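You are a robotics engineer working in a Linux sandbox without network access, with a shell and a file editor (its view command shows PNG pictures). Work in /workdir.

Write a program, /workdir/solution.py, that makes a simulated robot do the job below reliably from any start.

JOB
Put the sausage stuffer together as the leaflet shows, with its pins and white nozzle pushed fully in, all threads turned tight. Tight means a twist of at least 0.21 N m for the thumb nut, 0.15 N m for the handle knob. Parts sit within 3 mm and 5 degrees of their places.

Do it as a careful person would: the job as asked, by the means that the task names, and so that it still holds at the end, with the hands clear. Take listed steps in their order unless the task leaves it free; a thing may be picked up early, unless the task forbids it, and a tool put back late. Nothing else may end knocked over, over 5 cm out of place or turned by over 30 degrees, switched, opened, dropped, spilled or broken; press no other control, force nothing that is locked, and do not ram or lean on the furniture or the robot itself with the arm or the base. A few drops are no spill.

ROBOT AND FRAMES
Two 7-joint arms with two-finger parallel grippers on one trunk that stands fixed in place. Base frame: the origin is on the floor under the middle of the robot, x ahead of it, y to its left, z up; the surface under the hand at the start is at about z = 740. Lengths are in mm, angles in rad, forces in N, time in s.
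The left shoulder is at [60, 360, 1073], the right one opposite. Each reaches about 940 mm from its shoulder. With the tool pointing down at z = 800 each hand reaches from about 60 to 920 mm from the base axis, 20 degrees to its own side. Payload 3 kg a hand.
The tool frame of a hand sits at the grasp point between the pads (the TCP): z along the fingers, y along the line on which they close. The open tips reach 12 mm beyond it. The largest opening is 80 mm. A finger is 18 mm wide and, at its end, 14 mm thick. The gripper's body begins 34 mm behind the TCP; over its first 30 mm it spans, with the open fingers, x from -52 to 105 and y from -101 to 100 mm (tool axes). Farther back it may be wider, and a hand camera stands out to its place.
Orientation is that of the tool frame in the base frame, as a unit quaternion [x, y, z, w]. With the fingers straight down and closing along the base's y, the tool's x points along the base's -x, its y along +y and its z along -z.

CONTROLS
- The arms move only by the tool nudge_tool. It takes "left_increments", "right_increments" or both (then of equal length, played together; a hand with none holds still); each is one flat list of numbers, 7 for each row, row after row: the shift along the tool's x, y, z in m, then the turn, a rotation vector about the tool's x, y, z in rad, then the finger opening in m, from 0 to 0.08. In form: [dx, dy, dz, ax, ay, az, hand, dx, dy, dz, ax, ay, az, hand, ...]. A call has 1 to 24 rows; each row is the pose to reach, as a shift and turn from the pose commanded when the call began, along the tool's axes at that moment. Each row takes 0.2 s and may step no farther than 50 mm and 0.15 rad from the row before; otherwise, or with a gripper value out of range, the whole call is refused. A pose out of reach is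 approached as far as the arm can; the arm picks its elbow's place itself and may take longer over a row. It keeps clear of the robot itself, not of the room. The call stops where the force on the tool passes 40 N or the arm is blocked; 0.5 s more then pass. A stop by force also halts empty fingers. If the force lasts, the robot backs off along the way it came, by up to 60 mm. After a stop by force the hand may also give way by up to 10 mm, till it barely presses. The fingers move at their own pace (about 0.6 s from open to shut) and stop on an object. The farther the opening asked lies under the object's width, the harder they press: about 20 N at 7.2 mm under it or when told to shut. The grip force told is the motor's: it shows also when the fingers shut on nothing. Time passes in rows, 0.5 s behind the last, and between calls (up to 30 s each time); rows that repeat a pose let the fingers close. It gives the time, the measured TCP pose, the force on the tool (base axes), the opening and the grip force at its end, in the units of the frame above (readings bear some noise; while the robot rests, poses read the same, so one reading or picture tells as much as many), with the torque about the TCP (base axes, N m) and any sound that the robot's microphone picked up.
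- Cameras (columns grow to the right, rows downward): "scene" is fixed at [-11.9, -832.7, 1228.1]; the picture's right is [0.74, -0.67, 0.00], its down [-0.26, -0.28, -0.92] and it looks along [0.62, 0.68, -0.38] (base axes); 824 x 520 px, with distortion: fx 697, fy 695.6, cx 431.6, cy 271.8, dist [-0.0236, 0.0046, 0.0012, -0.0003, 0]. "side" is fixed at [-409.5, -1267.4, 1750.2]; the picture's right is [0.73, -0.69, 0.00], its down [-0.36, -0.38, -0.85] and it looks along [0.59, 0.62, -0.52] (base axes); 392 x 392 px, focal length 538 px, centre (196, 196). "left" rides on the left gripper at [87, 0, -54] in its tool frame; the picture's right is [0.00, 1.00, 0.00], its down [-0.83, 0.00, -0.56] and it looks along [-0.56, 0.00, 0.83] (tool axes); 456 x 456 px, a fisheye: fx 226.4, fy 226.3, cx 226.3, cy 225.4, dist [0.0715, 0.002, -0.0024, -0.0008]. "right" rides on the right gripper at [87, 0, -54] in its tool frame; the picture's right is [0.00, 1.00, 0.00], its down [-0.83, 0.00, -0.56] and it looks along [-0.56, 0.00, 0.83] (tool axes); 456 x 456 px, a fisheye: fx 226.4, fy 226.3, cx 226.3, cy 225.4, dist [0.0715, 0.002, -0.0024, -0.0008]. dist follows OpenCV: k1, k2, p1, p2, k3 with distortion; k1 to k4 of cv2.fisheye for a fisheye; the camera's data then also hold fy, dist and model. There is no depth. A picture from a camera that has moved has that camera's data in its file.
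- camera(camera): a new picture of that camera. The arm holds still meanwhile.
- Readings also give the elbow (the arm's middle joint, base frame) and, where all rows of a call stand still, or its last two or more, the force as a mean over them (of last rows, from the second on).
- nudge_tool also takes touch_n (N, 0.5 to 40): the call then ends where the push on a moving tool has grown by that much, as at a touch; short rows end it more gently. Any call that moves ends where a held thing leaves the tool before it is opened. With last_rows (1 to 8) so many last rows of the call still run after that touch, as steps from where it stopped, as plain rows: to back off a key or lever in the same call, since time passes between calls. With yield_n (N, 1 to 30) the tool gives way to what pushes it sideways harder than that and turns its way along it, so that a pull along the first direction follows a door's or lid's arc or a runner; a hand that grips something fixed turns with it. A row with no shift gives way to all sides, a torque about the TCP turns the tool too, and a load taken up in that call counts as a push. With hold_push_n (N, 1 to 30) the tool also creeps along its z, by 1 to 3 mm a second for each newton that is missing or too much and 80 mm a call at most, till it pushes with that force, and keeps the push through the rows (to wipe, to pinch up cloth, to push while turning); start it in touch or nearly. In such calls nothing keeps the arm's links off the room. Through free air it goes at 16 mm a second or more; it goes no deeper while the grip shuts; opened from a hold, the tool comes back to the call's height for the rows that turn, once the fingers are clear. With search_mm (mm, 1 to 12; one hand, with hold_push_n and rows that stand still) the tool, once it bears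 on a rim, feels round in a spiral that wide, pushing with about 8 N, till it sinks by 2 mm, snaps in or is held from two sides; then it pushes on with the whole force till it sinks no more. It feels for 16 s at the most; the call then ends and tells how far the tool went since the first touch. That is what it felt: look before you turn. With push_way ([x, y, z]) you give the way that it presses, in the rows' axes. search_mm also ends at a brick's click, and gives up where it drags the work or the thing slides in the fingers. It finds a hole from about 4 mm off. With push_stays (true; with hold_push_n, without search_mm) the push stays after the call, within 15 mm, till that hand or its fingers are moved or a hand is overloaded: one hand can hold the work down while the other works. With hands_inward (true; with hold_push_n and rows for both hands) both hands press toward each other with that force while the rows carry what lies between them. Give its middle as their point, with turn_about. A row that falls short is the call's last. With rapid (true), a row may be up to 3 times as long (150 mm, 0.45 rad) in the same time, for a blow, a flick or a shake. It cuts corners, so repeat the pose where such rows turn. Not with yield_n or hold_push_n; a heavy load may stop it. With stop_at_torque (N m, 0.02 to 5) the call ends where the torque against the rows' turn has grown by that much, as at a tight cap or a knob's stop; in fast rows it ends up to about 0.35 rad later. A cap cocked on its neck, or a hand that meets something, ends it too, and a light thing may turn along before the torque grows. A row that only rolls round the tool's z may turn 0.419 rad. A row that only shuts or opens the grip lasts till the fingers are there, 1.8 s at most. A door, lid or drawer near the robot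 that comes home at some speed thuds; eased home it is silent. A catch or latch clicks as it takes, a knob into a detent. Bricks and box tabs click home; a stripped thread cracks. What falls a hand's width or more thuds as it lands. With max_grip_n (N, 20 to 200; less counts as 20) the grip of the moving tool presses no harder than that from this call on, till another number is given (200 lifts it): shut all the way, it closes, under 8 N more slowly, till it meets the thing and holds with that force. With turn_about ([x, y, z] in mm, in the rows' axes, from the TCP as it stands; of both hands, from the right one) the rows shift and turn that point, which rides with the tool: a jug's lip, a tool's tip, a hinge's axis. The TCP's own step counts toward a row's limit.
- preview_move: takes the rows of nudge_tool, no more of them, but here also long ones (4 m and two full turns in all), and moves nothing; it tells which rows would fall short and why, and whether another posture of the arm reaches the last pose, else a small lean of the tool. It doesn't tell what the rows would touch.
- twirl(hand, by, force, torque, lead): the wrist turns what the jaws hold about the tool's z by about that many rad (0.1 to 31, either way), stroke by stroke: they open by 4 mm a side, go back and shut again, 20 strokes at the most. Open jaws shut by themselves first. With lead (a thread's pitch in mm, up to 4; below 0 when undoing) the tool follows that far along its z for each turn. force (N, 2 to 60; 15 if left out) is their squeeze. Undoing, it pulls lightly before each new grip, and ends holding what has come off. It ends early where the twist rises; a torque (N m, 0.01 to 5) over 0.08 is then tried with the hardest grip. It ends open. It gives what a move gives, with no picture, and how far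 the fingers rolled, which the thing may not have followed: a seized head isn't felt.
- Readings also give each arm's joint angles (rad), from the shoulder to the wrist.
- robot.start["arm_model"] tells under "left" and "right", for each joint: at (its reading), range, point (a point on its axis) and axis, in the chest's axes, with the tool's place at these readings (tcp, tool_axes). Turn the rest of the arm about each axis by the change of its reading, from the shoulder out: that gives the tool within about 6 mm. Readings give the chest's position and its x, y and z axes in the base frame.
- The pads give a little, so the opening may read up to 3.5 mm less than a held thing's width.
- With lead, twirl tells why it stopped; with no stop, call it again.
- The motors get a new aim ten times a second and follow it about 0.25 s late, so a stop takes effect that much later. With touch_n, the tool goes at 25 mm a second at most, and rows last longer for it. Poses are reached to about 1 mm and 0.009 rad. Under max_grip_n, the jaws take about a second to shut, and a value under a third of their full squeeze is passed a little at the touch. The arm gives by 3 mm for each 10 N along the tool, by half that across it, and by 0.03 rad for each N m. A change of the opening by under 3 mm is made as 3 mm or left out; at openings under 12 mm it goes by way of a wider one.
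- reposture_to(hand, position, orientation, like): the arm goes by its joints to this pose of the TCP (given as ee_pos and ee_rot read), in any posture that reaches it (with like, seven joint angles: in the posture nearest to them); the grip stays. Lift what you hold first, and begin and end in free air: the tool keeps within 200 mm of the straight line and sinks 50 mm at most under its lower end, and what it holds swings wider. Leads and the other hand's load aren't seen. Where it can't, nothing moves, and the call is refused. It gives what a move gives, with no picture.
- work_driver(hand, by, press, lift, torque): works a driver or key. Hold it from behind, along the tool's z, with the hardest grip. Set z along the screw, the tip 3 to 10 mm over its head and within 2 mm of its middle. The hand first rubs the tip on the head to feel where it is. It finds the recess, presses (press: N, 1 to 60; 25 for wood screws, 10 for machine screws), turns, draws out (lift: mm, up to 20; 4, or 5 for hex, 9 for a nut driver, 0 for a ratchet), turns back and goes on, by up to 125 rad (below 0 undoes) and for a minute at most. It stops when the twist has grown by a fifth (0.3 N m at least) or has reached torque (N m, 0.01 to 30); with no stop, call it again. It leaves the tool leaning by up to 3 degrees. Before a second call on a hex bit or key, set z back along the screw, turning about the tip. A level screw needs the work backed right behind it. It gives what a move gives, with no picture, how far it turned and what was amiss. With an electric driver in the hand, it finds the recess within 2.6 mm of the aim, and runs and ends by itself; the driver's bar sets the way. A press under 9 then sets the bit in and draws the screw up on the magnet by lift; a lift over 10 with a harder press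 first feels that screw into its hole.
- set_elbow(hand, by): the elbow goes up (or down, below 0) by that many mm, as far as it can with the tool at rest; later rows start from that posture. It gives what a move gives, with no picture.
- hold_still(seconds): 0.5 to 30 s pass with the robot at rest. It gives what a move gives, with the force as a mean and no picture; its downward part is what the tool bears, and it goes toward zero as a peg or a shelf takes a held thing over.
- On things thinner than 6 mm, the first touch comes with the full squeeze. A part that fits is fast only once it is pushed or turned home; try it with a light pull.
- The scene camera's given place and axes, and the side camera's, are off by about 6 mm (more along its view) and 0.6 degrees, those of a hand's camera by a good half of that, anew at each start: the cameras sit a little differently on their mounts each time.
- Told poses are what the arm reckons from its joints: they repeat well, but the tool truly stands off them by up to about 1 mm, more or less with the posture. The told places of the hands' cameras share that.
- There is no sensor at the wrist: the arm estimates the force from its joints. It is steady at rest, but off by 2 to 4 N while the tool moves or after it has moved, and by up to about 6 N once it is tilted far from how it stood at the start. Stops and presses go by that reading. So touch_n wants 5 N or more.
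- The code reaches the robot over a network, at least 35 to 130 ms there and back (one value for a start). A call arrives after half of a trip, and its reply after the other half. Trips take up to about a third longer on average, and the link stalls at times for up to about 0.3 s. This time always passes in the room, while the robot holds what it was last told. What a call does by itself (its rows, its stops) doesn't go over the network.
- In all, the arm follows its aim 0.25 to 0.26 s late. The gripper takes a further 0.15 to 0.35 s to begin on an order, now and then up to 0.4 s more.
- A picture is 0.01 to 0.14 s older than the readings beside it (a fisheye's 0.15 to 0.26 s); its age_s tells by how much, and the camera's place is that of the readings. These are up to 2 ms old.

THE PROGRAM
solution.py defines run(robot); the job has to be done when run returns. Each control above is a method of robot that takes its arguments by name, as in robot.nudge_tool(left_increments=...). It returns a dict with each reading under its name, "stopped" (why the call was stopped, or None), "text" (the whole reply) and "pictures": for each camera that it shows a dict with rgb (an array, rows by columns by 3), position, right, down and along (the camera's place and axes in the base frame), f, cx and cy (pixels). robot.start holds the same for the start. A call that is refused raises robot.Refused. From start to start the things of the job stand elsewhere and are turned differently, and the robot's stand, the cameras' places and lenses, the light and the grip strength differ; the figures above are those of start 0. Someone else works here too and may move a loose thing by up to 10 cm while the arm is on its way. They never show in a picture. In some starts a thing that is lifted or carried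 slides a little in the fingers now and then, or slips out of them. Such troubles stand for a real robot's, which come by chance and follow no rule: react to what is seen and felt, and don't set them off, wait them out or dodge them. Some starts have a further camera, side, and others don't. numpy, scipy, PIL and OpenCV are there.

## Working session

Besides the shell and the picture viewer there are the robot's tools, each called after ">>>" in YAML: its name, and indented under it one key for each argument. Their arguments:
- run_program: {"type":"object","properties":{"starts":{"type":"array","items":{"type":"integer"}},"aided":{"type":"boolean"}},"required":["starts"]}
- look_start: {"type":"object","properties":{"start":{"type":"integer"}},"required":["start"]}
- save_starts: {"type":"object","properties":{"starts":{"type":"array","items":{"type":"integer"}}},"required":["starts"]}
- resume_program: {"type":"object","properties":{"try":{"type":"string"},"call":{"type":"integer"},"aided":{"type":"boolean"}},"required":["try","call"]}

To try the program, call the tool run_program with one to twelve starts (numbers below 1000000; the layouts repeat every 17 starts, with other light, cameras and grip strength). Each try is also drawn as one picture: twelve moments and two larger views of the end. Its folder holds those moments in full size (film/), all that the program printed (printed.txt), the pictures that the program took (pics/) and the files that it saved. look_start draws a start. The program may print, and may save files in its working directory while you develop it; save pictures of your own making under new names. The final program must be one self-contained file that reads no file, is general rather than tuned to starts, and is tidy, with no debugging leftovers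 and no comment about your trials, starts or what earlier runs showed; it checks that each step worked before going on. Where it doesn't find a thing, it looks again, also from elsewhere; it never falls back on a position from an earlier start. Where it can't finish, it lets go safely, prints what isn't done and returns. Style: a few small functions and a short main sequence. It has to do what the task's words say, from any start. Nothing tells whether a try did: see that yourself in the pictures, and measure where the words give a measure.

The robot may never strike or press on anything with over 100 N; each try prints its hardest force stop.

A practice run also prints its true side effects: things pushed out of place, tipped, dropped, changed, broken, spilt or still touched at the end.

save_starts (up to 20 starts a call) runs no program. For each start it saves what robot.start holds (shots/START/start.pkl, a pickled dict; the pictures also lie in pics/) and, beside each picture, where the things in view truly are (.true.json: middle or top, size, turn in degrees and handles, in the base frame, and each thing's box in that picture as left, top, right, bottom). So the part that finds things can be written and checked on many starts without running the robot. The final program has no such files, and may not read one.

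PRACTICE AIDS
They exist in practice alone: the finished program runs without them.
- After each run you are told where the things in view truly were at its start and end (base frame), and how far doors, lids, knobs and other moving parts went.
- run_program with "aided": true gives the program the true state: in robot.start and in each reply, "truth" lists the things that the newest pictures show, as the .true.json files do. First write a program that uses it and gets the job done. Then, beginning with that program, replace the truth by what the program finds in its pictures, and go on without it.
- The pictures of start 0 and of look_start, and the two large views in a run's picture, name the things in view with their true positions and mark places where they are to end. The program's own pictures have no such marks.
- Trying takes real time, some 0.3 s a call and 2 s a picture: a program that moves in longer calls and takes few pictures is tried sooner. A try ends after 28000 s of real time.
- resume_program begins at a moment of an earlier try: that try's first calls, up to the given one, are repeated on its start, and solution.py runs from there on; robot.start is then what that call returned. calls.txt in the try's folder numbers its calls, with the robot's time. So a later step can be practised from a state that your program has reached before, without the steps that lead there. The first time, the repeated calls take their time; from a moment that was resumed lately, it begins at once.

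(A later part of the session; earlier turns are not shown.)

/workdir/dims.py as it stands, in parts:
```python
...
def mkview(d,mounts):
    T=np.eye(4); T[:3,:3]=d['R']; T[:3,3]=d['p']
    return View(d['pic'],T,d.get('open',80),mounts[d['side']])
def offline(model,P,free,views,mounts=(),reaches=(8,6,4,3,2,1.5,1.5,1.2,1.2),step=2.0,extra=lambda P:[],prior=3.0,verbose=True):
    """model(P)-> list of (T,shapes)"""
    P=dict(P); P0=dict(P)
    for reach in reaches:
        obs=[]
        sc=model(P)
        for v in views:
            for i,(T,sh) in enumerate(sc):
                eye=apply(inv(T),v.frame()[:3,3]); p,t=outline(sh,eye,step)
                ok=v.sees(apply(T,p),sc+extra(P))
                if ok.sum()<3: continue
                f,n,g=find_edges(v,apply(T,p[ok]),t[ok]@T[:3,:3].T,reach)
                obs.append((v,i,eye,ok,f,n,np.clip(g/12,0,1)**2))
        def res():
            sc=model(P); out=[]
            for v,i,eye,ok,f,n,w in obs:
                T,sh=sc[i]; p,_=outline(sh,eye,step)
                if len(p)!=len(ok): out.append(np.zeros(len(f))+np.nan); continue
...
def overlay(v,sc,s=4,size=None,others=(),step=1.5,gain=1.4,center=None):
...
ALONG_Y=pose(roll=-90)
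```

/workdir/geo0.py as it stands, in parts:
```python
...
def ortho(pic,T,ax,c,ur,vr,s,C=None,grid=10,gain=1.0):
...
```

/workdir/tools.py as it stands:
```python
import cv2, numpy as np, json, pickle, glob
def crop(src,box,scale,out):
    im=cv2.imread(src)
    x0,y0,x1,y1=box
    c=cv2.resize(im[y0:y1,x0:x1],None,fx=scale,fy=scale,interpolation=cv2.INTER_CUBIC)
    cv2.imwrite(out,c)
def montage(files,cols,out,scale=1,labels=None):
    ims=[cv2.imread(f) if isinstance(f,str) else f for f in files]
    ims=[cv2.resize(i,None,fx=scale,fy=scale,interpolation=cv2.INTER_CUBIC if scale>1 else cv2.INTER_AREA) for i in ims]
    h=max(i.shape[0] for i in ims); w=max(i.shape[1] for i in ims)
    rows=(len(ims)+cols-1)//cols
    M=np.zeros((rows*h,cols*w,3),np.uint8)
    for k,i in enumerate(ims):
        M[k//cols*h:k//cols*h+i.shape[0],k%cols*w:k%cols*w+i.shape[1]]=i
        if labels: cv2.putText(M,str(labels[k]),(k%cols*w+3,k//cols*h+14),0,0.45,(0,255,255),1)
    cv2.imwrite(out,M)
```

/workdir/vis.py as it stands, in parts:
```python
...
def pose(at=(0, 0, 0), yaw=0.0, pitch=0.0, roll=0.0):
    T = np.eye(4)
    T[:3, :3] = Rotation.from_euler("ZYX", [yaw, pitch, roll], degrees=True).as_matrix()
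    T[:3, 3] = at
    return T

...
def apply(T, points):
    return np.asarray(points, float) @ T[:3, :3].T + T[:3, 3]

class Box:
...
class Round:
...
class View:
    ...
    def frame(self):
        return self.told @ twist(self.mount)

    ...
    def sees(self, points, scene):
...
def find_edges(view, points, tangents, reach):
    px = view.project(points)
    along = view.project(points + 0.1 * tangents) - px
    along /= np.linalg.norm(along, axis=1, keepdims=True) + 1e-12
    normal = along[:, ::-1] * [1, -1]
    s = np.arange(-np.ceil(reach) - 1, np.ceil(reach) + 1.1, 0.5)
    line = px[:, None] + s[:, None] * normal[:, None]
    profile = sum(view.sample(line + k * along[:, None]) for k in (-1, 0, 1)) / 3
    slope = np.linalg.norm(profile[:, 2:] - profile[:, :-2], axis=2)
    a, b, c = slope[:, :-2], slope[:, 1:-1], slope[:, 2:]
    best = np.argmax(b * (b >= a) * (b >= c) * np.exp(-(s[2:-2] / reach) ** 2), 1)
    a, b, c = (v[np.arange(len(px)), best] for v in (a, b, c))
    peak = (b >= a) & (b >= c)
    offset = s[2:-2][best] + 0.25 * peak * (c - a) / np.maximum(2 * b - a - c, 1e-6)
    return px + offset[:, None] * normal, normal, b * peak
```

>>> run_program:
  starts: [4]
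  aided: true

```text
start 4: the program ran to its end; ended at 274 s after 230 calls; force stops 0; side effects: none; picture: runs/007_start4/film.png
truly, at the start (base frame, mm): stuffer base middle [552.0, -14.0, 768.0], turned -171.0 degrees; column middle [686.0, 276.0, 834.0], turned -102.0 degrees; lock pin middle [431.0, 132.0, 748.0], turned -62.0 degrees; column middle [675.0, 222.0, 834.0], turned -102.0 degrees; lock pin middle [580.0, 116.0, 748.0], turned 85.0 degrees; stuffer barrel middle [575.0, -247.0, 797.0], turned 8.0 degrees; wide nozzle middle [608.0, 244.0, 770.0], turned -83.0 degrees; plunger middle [667.0, -421.0, 850.0], turned -65.0 degrees; barrel cover middle [430.0, -297.0, 754.0], turned 171.0 degrees; cross bar middle [521.0, 269.0, 746.0], turned 87.0 degrees; plunger handle middle [430.0, 225.0, 748.0], turned 43.0 degrees; narrow nozzle middle [664.0, 170.0, 827.0], turned -102.0 degrees; thumb nut middle [419.0, -196.0, 751.0], turned -114.0 degrees; thumb nut middle [359.0, -189.0, 751.0], turned -90.0 degrees; handle knob middle [579.0, -421.0, 752.0], turned 156.0 degrees; leaflet middle [857.0, -119.0, 873.0], turned -98.0 degrees
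truly, at the end (base frame, mm): stuffer base middle [552.0, -14.0, 768.0], turned -171.0 degrees; column middle [686.0, 276.0, 834.0], turned -102.0 degrees; lock pin middle [431.0, 132.0, 748.0], turned -62.0 degrees; column middle [675.0, 222.0, 834.0], turned -102.0 degrees; lock pin middle [580.0, 116.0, 748.0], turned 85.0 degrees; stuffer barrel middle [585.0, -254.0, 797.0], turned 10.0 degrees; wide nozzle middle [608.0, 244.0, 770.0], turned -83.0 degrees; plunger middle [668.0, -420.0, 850.0], turned -68.0 degrees; barrel cover middle [430.0, -297.0, 754.0], turned 171.0 degrees; cross bar middle [521.0, 269.0, 746.0], turned 87.0 degrees; plunger handle middle [430.0, 225.0, 748.0], turned 43.0 degrees; narrow nozzle middle [664.0, 170.0, 827.0], turned -102.0 degrees; thumb nut middle [419.0, -196.0, 751.0], turned -114.0 degrees; thumb nut middle [359.0, -189.0, 751.0], turned -90.0 degrees; handle knob middle [579.0, -421.0, 752.0], turned 156.0 degrees; parts holder middle [639.0, 235.0, 767.0], turned -102.0 degrees
base [565.5 -13.6 938.9] [0.1 0.  0.1] [0. 0. 0.]
base [494.  -14.2 887.8] [0. 0. 0.] [0. 0. 0.]
base [526.2 -39.8 896.5] [-0.1  0.  -0.2] [0. 0. 0.]
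base [551.3 -62.5 911.9] [0.1 0.  0.1] [0. 0. 0.]
base [530.5   7.2 937.4] [ 0.1  0.1 -0.2] [0. 0. 0.]
base [551.9  15.7 937.3] [-0.2  0.2  0.1] [0. 0. 0.]
base [576.1 -14.3 879.5] [-0.4  0.3 -0.2] [0. 0. 0.]
nut [ 456.4 -196.8  794.8] [ 0.  -0.2  0. ] [0. 0. 0.]
```

```bash
cd /workdir; cp runs/007_start4/D.pkl D4.pkl; cat > d1.py <<'E'
from dims import *
D=pickle.load(open('D4.pkl','rb')); M={'left':np.zeros(6),'right':np.zeros(6)}
V=[mkview(d,M) for d in D]
print([(i,d['name']) for i,d in enumerate(D)])
B=[v for v,d in zip(V,D) if d['name']=='base']
P=dict(x=552.+.6,y=-14.-4,yaw=-171.,z=740.,px=125.,py0=-78.,py1=70.,ph=14.,sx=90.,sw=17.,sd=13.,sh=56.,iw=10.7,id=7.7,hz=38.,hr=3.2,ro=49.,ri=45.,rh=22.,gx=70.,gy=52.,gr=3.5,gh=40.,f0=16.,f1=22.,fy0=-68.,fy1=-54.,fh=42.,ry=0.)
def model(P):
    g=type('o',(),P)
    sh=[Box((-g.px,g.px),(g.py0,g.py1),(0,g.ph)),Round(g.ro,(g.ph,g.rh),(0,g.ry)),Round(g.ri,(g.rh,g.rh),(0,g.ry),solid=False),Round(g.gr,(g.ph,g.gh),(g.gx,g.gy))]
    for s in (-1,1):
        c=s*g.sx
        sh+=[Box((c-g.sw,c+g.sw),(-g.sd,g.sd),(g.ph,g.sh)),Box((c-g.iw,c+g.iw),(-g.id,g.id),(g.sh,g.sh),solid=False),Box((s*g.f0,s*g.f1),(g.fy0,g.fy1),(g.ph,g.fh))]
        sh+=[Round(g.hr,(y,y),(c,-g.hz),solid=False,frame=ALONG_Y) for y in (-g.sd,g.sd)]
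    return [(pose((g.x,g.y,g.z),g.yaw),sh)]
P=offline(model,P,['x','y','yaw'],B,list(M.values()),reaches=(10,8,6,4,3))
P=offline(model,P,[k for k in P if k not in('z',)],B,list(M.values()),reaches=(3,3,2,2,1.5,1.5,1.2))
for S,m in ((B[:7],'right'),(B[7:],'left')):
    offline(model,P,[k for k in P if k not in('z',)],S,[M[m]],reaches=(2,1.5,1.5,1.2))
pickle.dump((P,M),open('base4.pkl','wb'))
montage([overlay(B[i],model(P),size=620) for i in (0,1,3,5,8,12)],3,'v/a.png')
E
time python3 d1.py
```

```text
[(0, 'base'), (1, 'base'), (2, 'base'), (3, 'base'), (4, 'base'), (5, 'base'), (6, 'base'), (7, 'nut'), (8, 'nut'), (9, 'nut'), (10, 'cover'), (11, 'cover'), (12, 'cover'), (13, 'knob'), (14, 'knob'), (15, 'knob'), (16, 'barrel'), (17, 'barrel'), (18, 'barrel'), (19, 'plunger'), (20, 'plunger'), (21, 'plunger'), (22, 'plunger'), (23, 'base'), (24, 'base'), (25, 'base'), (26, 'base'), (27, 'base'), (28, 'base'), (29, 'base'), (30, 'pin'), (31, 'pin'), (32, 'pin'), (33, 'pin'), (34, 'handle'), (35, 'handle'), (36, 'handle'), (37, 'bar'), (38, 'bar'), (39, 'bar'), (40, 'holder'), (41, 'holder'), (42, 'holder'), (43, 'holder'), (44, 'holder')]
rms 0.498 inl 0.48 x=551.03(0.01) y=-17.61(0.01) yaw=-170.89(0.04)
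mount [ 2.49 -2.2  -6.88] [-0.498  0.243 -0.166]
mount [ 0.22  0.17 -2.56] [ 0.374  0.093 -0.279]
rms 0.202 inl 0.44 x=551.05(0.01) y=-17.54(0.02) yaw=-171.10(0.04) px=124.39(0.12) py0=-77.27(0.08) py1=69.43(0.07) ph=13.37(0.06) sx=87.91(0.08) sw=16.57(0.03) sd=12.64(0.03) sh=54.83(0.07) iw=9.95(0.03) id=7.02(0.02) hz=38.65(0.20) hr=3.12(0.12) ro=49.06(0.05) ri=45.67(0.05) rh=23.17(0.07) gx=67.01(0.08) gy=50.45(0.08) gr=3.11(0.04) gh=43.73(0.21) f0=15.63(0.06) f1=20.96(0.05) fy0=-66.66(0.08) fy1=-55.05(0.07) fh=42.48(0.14) ry=-0.00(0.03)
mount [ 2.98 -1.25 -3.9 ] [-0.247  0.156  0.013]
mount [0.58 0.38 0.14] [ 0.449  0.004 -0.067]
rms 0.172 inl 0.54 x=551.22(0.02) y=-17.95(0.03) yaw=-171.00(0.06) px=124.15(0.15) py0=-77.14(0.10) py1=69.24(0.09) ph=14.46(0.09) sx=87.67(0.11) sw=16.48(0.04) sd=12.62(0.03) sh=56.03(0.09) iw=9.91(0.03) id=7.02(0.03) hz=40.14(0.25) hr=3.23(0.17) ro=48.90(0.06) ri=45.58(0.06) rh=24.37(0.09) gx=66.88(0.11) gy=49.96(0.12) gr=3.27(0.06) gh=44.61(0.35) f0=15.62(0.07) f1=20.91(0.06) fy0=-66.44(0.12) fy1=-54.86(0.10) fh=43.73(0.16) ry=-0.02(0.03)
mount [-0.22  0.94 -0.37] [ 0.464  0.114 -0.142]
rms 0.205 inl 0.43 x=550.97(0.02) y=-17.38(0.03) yaw=-170.85(0.07) px=124.53(0.17) py0=-77.41(0.11) py1=69.43(0.10) ph=12.80(0.09) sx=88.02(0.12) sw=16.64(0.04) sd=12.48(0.04) sh=54.05(0.10) iw=9.91(0.04) id=6.92(0.03) hz=37.72(0.27) hr=2.88(0.17) ro=49.06(0.07) ri=45.73(0.07) rh=22.25(0.09) gx=66.89(0.12) gy=50.11(0.12) gr=3.13(0.06) gh=43.92(0.26) f0=15.30(0.08) f1=21.03(0.06) fy0=-66.56(0.11) fy1=-55.23(0.10) fh=41.88(0.20) ry=-0.12(0.04)
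mount [ 2.61 -2.05 -3.43] [-0.34   0.265 -0.206]
real	0m19.754s
user	0m21.225s
sys	0m0.324s
```

View /workdir/v/a.png

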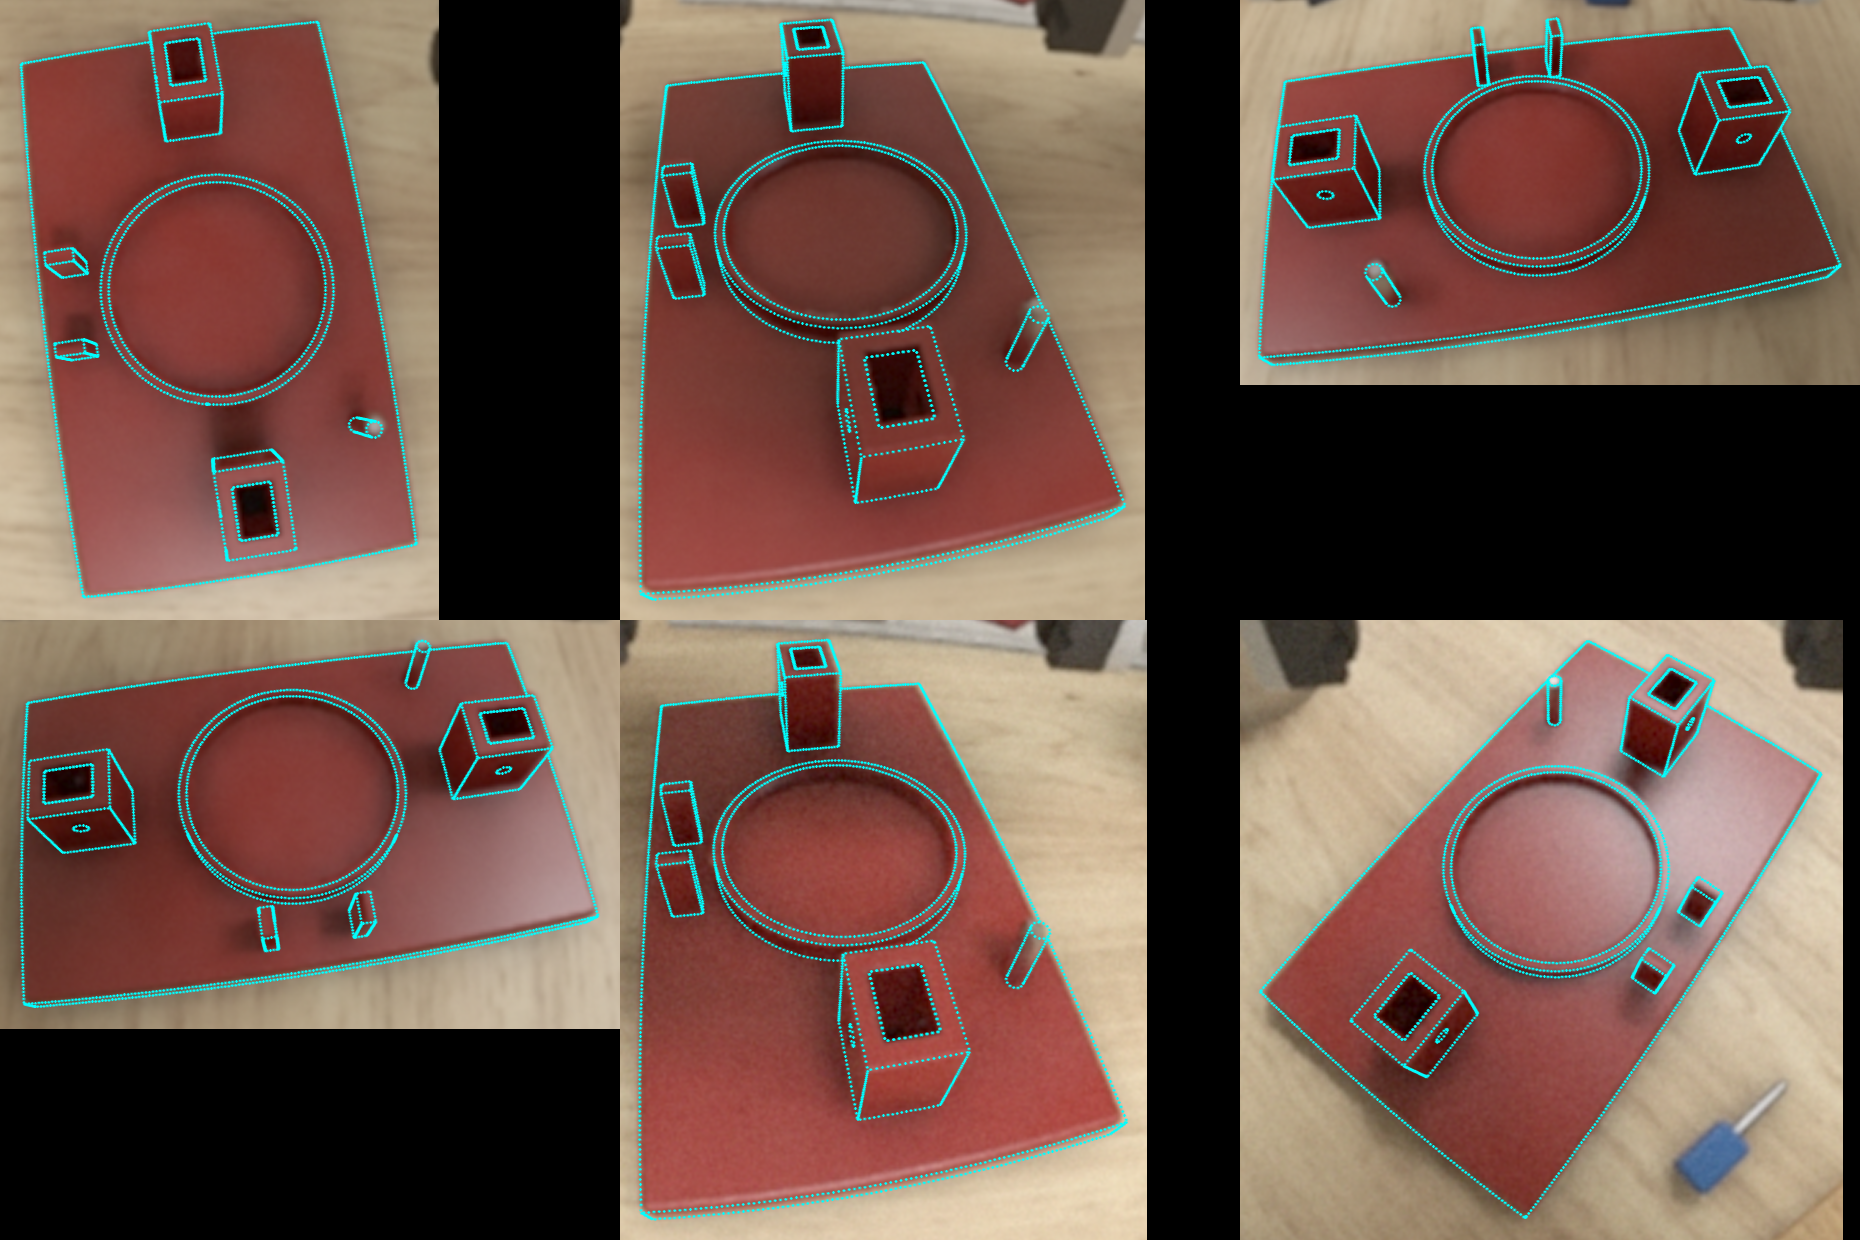

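```bash
cd /workdir; python3 - <<'E'
s=open('vis.py').read()
a=s.index("    slope = np.linalg.norm(profile"); 
s=s[:a]+'''    slope = np.linalg.norm(profile[:, 2:] - profile[:, :-2], axis=2)[:, 1:-1]
    light = np.maximum(profile, 0) ** GAMMA[0]
    sharp = np.linalg.norm(light[:, 2:] - light[:, :-2], axis=2)
    a, b, c = sharp[:, :-2], sharp[:, 1:-1], sharp[:, 2:]
    best = np.argmax(slope * (b >= a) * (b >= c) * np.exp(-(s[2:-2] / reach) ** 2), 1)
    a, b, c, slope = (v[np.arange(len(px)), best] for v in (a, b, c, slope))
    peak = (b >= a) & (b >= c)
    offset = s[2:-2][best] + 0.25 * peak * (c - a) / np.maximum(2 * b - a - c, 1e-6)
    return px + offset[:, None] * normal, normal, slope * peak
GAMMA=[2.2]
'''
open('vis.py','w').write(s)
s=open('dims.py').read()
s=s.replace("ok=v.sees(apply(T,p),sc+extra(P))","ok=v.sees(apply(T,p),sc+extra(P))&(apply(T,p)[:,2]>zmin)").replace("verbose=True)","verbose=True,zmin=742.5)")
open('dims.py','w').write(s)
s=open('d1.py').read()
s=s[:s.index("P=offline")].replace('sx=90','sx=88').replace('hz=38','hz=40').replace('rh=22','rh=24').replace('gx=70.,gy=52.','gx=67.,gy=50.').replace('gh=40','gh=45').replace('fh=42','fh=44').replace("print([(i","#")+'''
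P=offline(model,P,['x','y','yaw'],B,list(M.values()),reaches=(10,8,6,4,3,2))
for g in (1,2.2,3):
    GAMMA[0]=g; print('gamma',g)
    for S,m in ((B[:7],'right'),(B[7:],'left')):
        offline(model,P,[k for k in P if k not in('z','sh','sx','ry')],S,[M[m]],reaches=(3,2,2,1.5,1.5,1.2))
'''
open('d1.py','w').write(s)
E
time python3 d1.py | sed 's/([0-9.]*)//g'
```

```text
rms 0.301 inl 0.53 x=551.02 y=-17.57 yaw=-171.04
mount [ 2.99  0.19 -5.1 ] [ 0.004  0.164 -0.103]
mount [ 0.52  1.4  -1.03] [ 0.616  0.019 -0.125]
gamma 1
rms 0.172 inl 0.55 x=551.22 y=-17.92 yaw=-171.05 px=124.73 py0=-77.62 py1=69.58 ph=14.05 sw=16.52 sd=12.68 iw=9.94 id=7.05 hz=40.17 hr=3.26 ro=49.07 ri=45.74 rh=24.29 gx=67.13 gy=50.12 gr=3.29 gh=44.81 f0=15.67 f1=20.97 fy0=-66.65 fy1=-55.02 fh=43.76
mount [-0.16  0.95 -1.13] [ 0.474  0.106 -0.095]
rms 0.207 inl 0.43 x=551.02 y=-17.30 yaw=-170.88 px=125.25 py0=-77.89 py1=69.92 ph=13.19 sw=16.59 sd=12.65 iw=9.96 id=6.96 hz=39.53 hr=2.94 ro=49.11 ri=45.81 rh=23.41 gx=66.50 gy=51.29 gr=3.55 gh=45.07 f0=15.35 f1=20.92 fy0=-66.69 fy1=-55.16 fh=43.12
mount [ 2.57  0.14 -5.29] [ 0.018  0.273 -0.201]
gamma 2.2
rms 0.164 inl 0.57 x=551.13 y=-18.01 yaw=-171.11 px=124.86 py0=-77.94 py1=69.76 ph=14.31 sw=16.72 sd=12.81 iw=10.54 id=7.59 hz=40.64 hr=3.78 ro=48.88 ri=45.75 rh=24.51 gx=67.34 gy=49.98 gr=3.14 gh=44.94 f0=15.41 f1=21.22 fy0=-66.75 fy1=-55.10 fh=43.97
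mount [-0.12  1.2  -0.99] [ 0.544  0.09  -0.045]
rms 0.197 inl 0.45 x=550.94 y=-17.33 yaw=-170.82 px=125.45 py0=-78.24 py1=70.27 ph=13.40 sw=16.72 sd=12.69 iw=10.53 id=7.62 hz=39.53 hr=3.25 ro=48.97 ri=45.90 rh=23.87 gx=67.40 gy=50.02 gr=3.15 gh=45.57 f0=15.48 f1=20.81 fy0=-67.12 fy1=-54.89 fh=43.25
mount [ 2.55  0.36 -5.31] [ 0.08   0.283 -0.273]
gamma 3
rms 0.166 inl 0.56 x=551.10 y=-18.02 yaw=-171.15 px=124.93 py0=-78.05 py1=69.85 ph=14.39 sw=16.88 sd=12.79 iw=10.81 id=7.80 hz=40.66 hr=4.06 ro=48.76 ri=45.81 rh=24.58 gx=67.41 gy=49.97 gr=3.13 gh=44.84 f0=15.42 f1=21.30 fy0=-66.81 fy1=-55.23 fh=43.71
mount [-0.11  1.29 -0.95] [ 0.568  0.084 -0.012]
rms 0.199 inl 0.45 x=550.90 y=-17.36 yaw=-170.87 px=125.58 py0=-78.42 py1=70.40 ph=13.39 sw=16.75 sd=12.68 iw=10.74 id=7.83 hz=39.41 hr=3.47 ro=48.88 ri=45.97 rh=23.92 gx=67.53 gy=49.94 gr=3.15 gh=45.68 f0=15.58 f1=20.88 fy0=-67.34 fy1=-54.75 fh=43.39
mount [ 2.67  0.46 -5.31] [ 0.109  0.261 -0.237]
real	0m27.546s
user	0m31.247s
sys	0m0.228s
```

```bash
cd /workdir
cat > d2.py <<'E'
from dims import *
D=pickle.load(open('D4.pkl','rb')); M={'left':np.r_[2.55,0.36,-5.31,np.radians([.08,.283,-.273])],'right':np.r_[-.12,1.2,-.99,np.radians([.544,.09,-.045])]}
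V=[mkview(d,M) for d in D]
def tr(i,n): return [t for t in D[i]['truth'] if t['name']==n]
ims=[]
def go(name,idx,P,shapes,fixed=(),show=(0,1),first=('x','y','yaw'),size=330):
    print('==',name)
    def model(P):
        g=type('o',(),P); return [(pose((g.x,g.y,g.z),g.yaw),shapes(g))]
    P={k:float(v) for k,v in dict(dict(z=740,yaw=0),**P).items()}
    S=[V[i] for i in idx]
    P=offline(model,P,first,S,reaches=(6,4,3),verbose=False)
    P=offline(model,P,[k for k in P if k not in ('z',)+fixed],S,reaches=(4,3,3,2,2,1.5,1.5,1.2),step=1.0)
    for i in show: ims.append(overlay(S[i],model(P),size=size,step=1.5))
    return P
if __name__=='__main__':
    go('nut',[7,8,9],dict(x=419,y=-196,r=15,h0=6,h=22,r0=8),lambda g:[Round(g.r,(g.h0,g.h)),Round(g.r0,(0,g.h0))],('yaw',))
    go('knob',[13,14,15],dict(x=579,y=-421,r=13,h0=5,h=24,r0=8),lambda g:[Round(g.r,(g.h0,g.h)),Round(g.r0,(0,g.h0))],('yaw',))
    go('cover',[10,11,12],dict(x=430,y=-297,r=46,h0=6,h1=10,h=28,r1=14,r2=7.5),lambda g:[Round(g.r,(g.h0,g.h1)),Round(g.r1,(g.h1,g.h)),Round(g.r2,(g.h,g.h),solid=False)],('yaw',))
    t=tr(17,'stuffer barrel')[0]; print(t, tr(16,'stuffer barrel'),tr(18,'stuffer barrel'))
    c=apply(pose(t['centre'],t['yaw']),[0,14.5,0])
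    go('barrel',[16,17,18],dict(x=c[0],y=c[1],yaw=t['yaw'],r=43,h=115,ri=40,orr=14,oz=26,oy=72,oi=11),lambda g:[Round(g.r,(0,g.h)),Round(g.ri,(g.h,g.h),solid=False),Round(g.orr,(-g.oy,-42),(0,-g.oz),frame=ALONG_Y),Round(g.oi,(-g.oy,-g.oy),(0,-g.oz),frame=ALONG_Y,solid=False)],show=(1,2))
    go('plunger',[19,20,21,22],dict(x=667,y=-421,r=39,h=16,rr=7,h1=190,rs=4,h2=220),lambda g:[Round(g.r,(0,g.h)),Round(g.rr,(g.h,g.h1)),Round(g.rs,(g.h1,g.h2))],('yaw',),show=(0,1),size=500)
    go('pin',[30,31,32,33],dict(x=431,y=132,yaw=-62,w=9,h=16,y0=-30,y1=-4,r=2.8,y2=30,zc=8),lambda g:[Box((-g.w,g.w),(g.y0,g.y1),(0,g.h)),Round(g.r,(g.y1,g.y2),(0,-g.zc),frame=ALONG_Y)],('y0',),show=(0,2))
    go('handle',[34,35,36],dict(x=430,y=225,yaw=43,l=50,w=13,h=16,r=5),lambda g:[Box((-g.l,g.l),(-g.w,g.w),(0,g.h)),Round(g.r,(g.h,g.h),solid=False)])
    go('bar',[37,38,39],dict(x=521,y=269,yaw=87,l=106,w=16,h=12,r=8,r2=4.5,d=88),lambda g:[Box((-g.l,g.l),(-g.w,g.w),(0,g.h)),Round(g.r,(g.h,g.h),solid=False)]+[Round(g.r2,(g.h,g.h),(s*g.d,0),solid=False) for s in (-1,1)],show=(0,),size=500)
    from geo0 import ortho
    T=pose((639,235,740),-102)
    montage(ims,5,'v/a.png',0.8)
    o=[ortho(D[41]['pic'],T,'y',38,(-95,95),(-5,190),3,C=V[41].frame()),ortho(D[40]['pic'],T,'z',30,(-95,95),(-85,85),3,C=V[40].frame()),ortho(D[43]['pic'],T,'z',6,(-95,95),(-85,85),3,C=V[43].frame())]
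    montage(o,3,'v/b.png')
E
time python3 d2.py | sed 's/([0-9.]*)//g'
```

```text
== nut
rms 0.218 inl 0.34 x=417.45 y=-196.29 r=16.29 h0=9.03 h=21.00 r0=8.00
== knob
rms 0.213 inl 0.37 x=577.52 y=-420.66 r=14.25 h0=8.86 h=22.78 r0=8.00
== cover
rms 0.171 inl 0.55 x=429.69 y=-297.34 r=45.86 h0=7.76 h1=11.90 h=28.73 r1=14.96 r2=7.74
{'name': 'stuffer barrel', 'centre': [585.0, -254.0, 797.0], 'size': [86.0, 115.0, 115.0], 'yaw': 10.0, 'tilt': 0, 'foot_top_z': [740.0, 855.0]} [{'name': 'stuffer barrel', 'centre': [585.0, -254.0, 797.0], 'size': [86.0, 115.0, 115.0], 'yaw': 10.0, 'tilt': 0, 'foot_top_z': [740.0, 855.0]}] [{'name': 'stuffer barrel', 'centre': [585.0, -254.0, 797.0], 'size': [86.0, 115.0, 115.0], 'yaw': 10.0, 'tilt': 0, 'foot_top_z': [740.0, 855.0]}]
== barrel
rms 0.184 inl 0.49 yaw=9.31 x=582.05 y=-240.07 r=42.88 h=115.28 ri=40.18 orr=14.52 oz=24.53 oy=71.86 oi=14.41
== plunger
rms 0.165 inl 0.59 x=666.88 y=-420.30 r=38.64 h=19.74 rr=6.99 h1=189.67 rs=3.97 h2=218.62
== pin
rms 0.211 inl 0.38 yaw=-62.18 x=430.64 y=132.89 w=8.11 h=15.91 y1=-3.84 r=2.92 y2=29.11 zc=8.49
== handle
rms 0.189 inl 0.46 yaw=43.13 x=430.40 y=225.18 l=50.05 w=13.07 h=14.54 r=5.37
== bar
rms 0.201 inl 0.4 yaw=87.58 x=519.47 y=269.30 l=106.23 w=16.84 h=11.36 r=7.73 r2=4.86 d=88.49
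real	0m2.461s
user	0m2.436s
sys	0m0.217s
```

View /workdir/v/a.png

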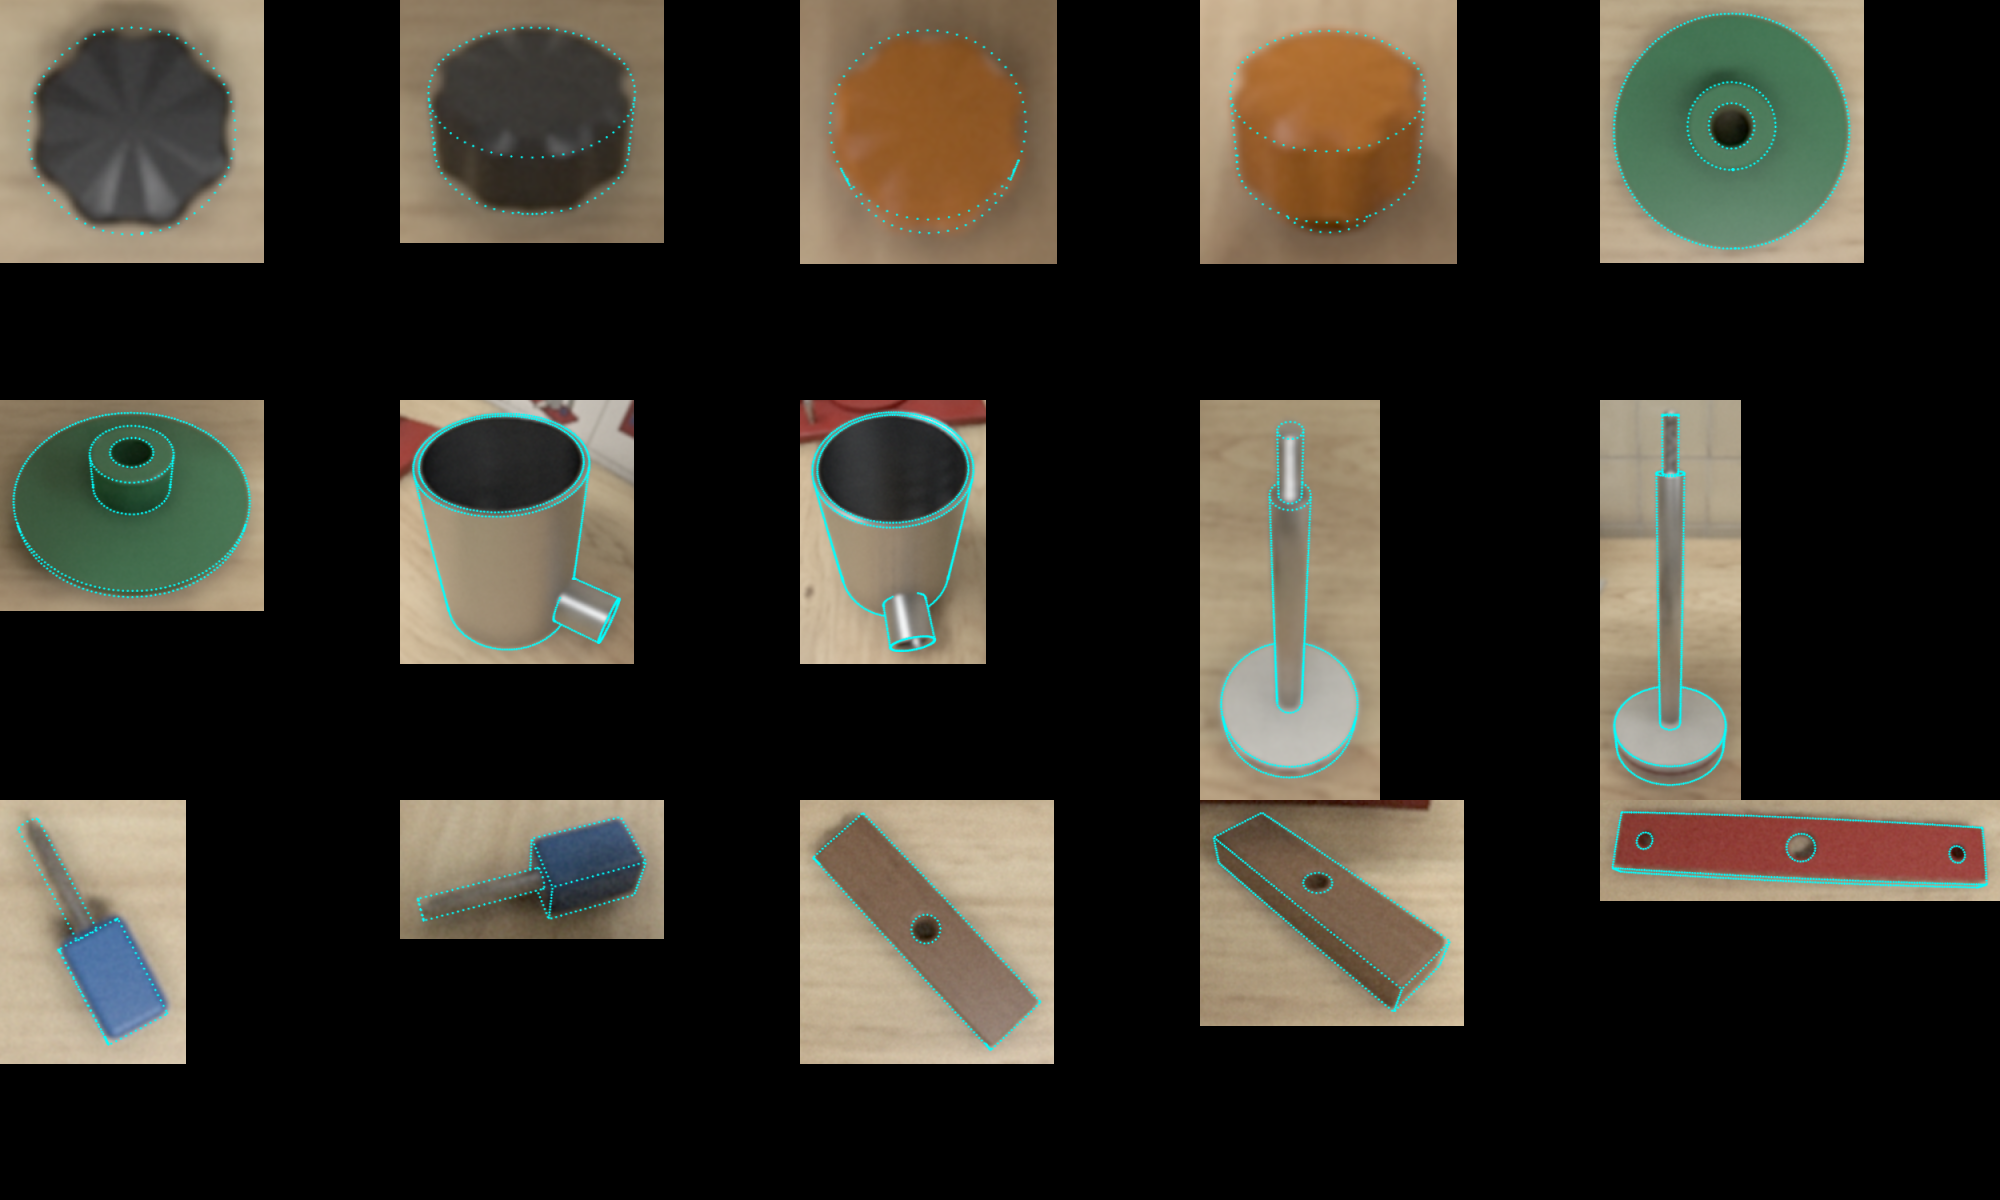

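View /workdir/v/b.png

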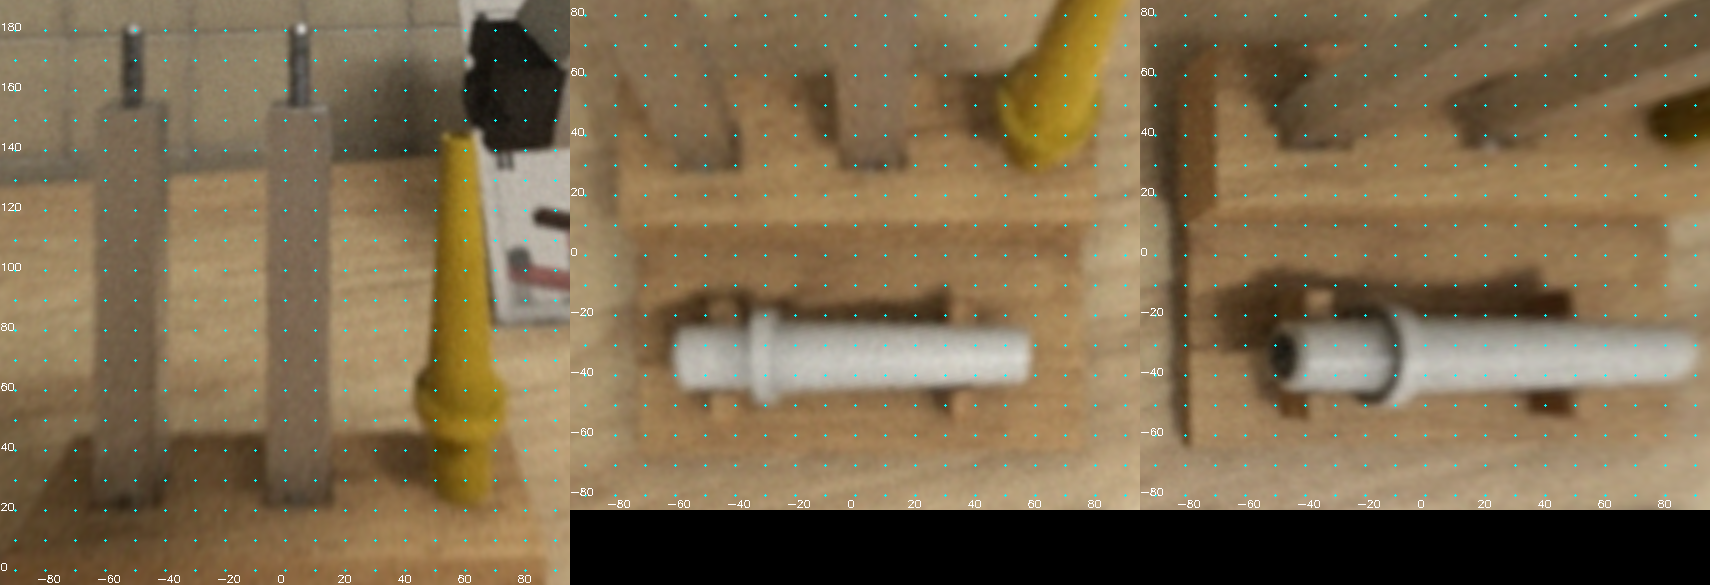

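```bash
cd /workdir; cat > d3.py <<'E'
from d2 import *
AX=pose(pitch=90)
def hold(g):
    sh=[Box((-80,80),(-62.5,g.by),(0,6),seen=False),Box((-80,80),(g.by,62.5),(0,30),seen=False)]
    for x in (g.c1,g.c2):
        sh+=[Box((x-g.cw,x+g.cw),(38-g.cd,38+g.cd),(30,g.ch)),Round(g.sr,(g.ch,182),(x,38))]
    sh+=[Round(g.r0,(30,30+g.l0),(g.nx,g.ny)),Round(g.r1,(30+g.l0,30+g.l1),(g.nx,g.ny)),Round((g.r2,g.r3),(30+g.l1,145),(g.nx,g.ny))]
    F=pose((g.wx,g.wy,g.wz),pitch=90)
    sh+=[Round(g.w0,(0,g.m0),frame=F),Round(g.w1,(g.m0,g.m1),frame=F),Round((g.w2,g.w3),(g.m1,g.m2),frame=F)]
    return sh
P=go('holder',[40,41,42,43,44],dict(x=639,y=235,yaw=-102,by=12.5,c1=-50,c2=5,cw=10,cd=7,ch=156,sr=4,nx=58,ny=38,r0=10.5,r1=15,r2=11,r3=5.5,l0=25,l1=31,wx=-59,wy=-33,wz=30,w0=10.5,w1=15,w2=12.5,w3=9,m0=25,m1=31,m2=115),hold,('by','c2'),show=(0,1,3),size=600)
montage(ims,3,'v/a.png')
import json,glob
for i in range(17):
    T={}
    for f in glob.glob(f'/workdir/shots/{i}/pics/*.true.json'):
        for t in json.load(open(f))['things']: T[(t['name'],tuple(t['centre']))]=t
    h=[t for t in T.values() if t['name']=='parts holder']
    if h and i<9:
        H=inv(pose(h[0]['centre'],h[0]['yaw']))
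        print(i,[apply(H,t['centre'])[:2].round().tolist() for k,t in sorted(T.items()) if 'nozzle' in t['name'] or t['name']=='column'])
E
time python3 d3.py | sed 's/([0-9.]*)//g'
```

```text
== holder
rms 0.224 inl 0.37 yaw=-101.40 x=637.85 y=234.82 c1=-50.23 cw=9.94 cd=7.01 ch=155.35 sr=3.51 nx=58.04 ny=37.54 r0=9.01 r1=15.37 r2=11.50 r3=5.26 l0=25.60 l1=31.71 wx=-59.01 wy=-32.46 wz=28.98 w0=9.64 w1=15.36 w2=10.88 w3=8.38 m0=25.03 m1=30.97 m2=114.16
0 [[5.0, 38.0], [-50.0, 38.0], [58.0, 37.0], [-3.0, -33.0]]
1 [[-49.0, 37.0], [6.0, 37.0], [59.0, 37.0], [-3.0, -33.0]]
3 [[-50.0, 38.0], [5.0, 37.0], [58.0, 37.0], [-2.0, -33.0]]
5 [[-49.0, 37.0], [5.0, 38.0], [59.0, 38.0], [-1.0, -32.0]]
6 [[5.0, 37.0], [-50.0, 37.0], [58.0, 38.0], [-2.0, -32.0]]
7 [[5.0, 37.0], [-50.0, 37.0], [58.0, 37.0], [-2.0, -33.0]]
8 [[5.0, 37.0], [-50.0, 37.0], [58.0, 38.0], [-3.0, -32.0]]
real	0m3.081s
user	0m3.957s
sys	0m0.159s
```

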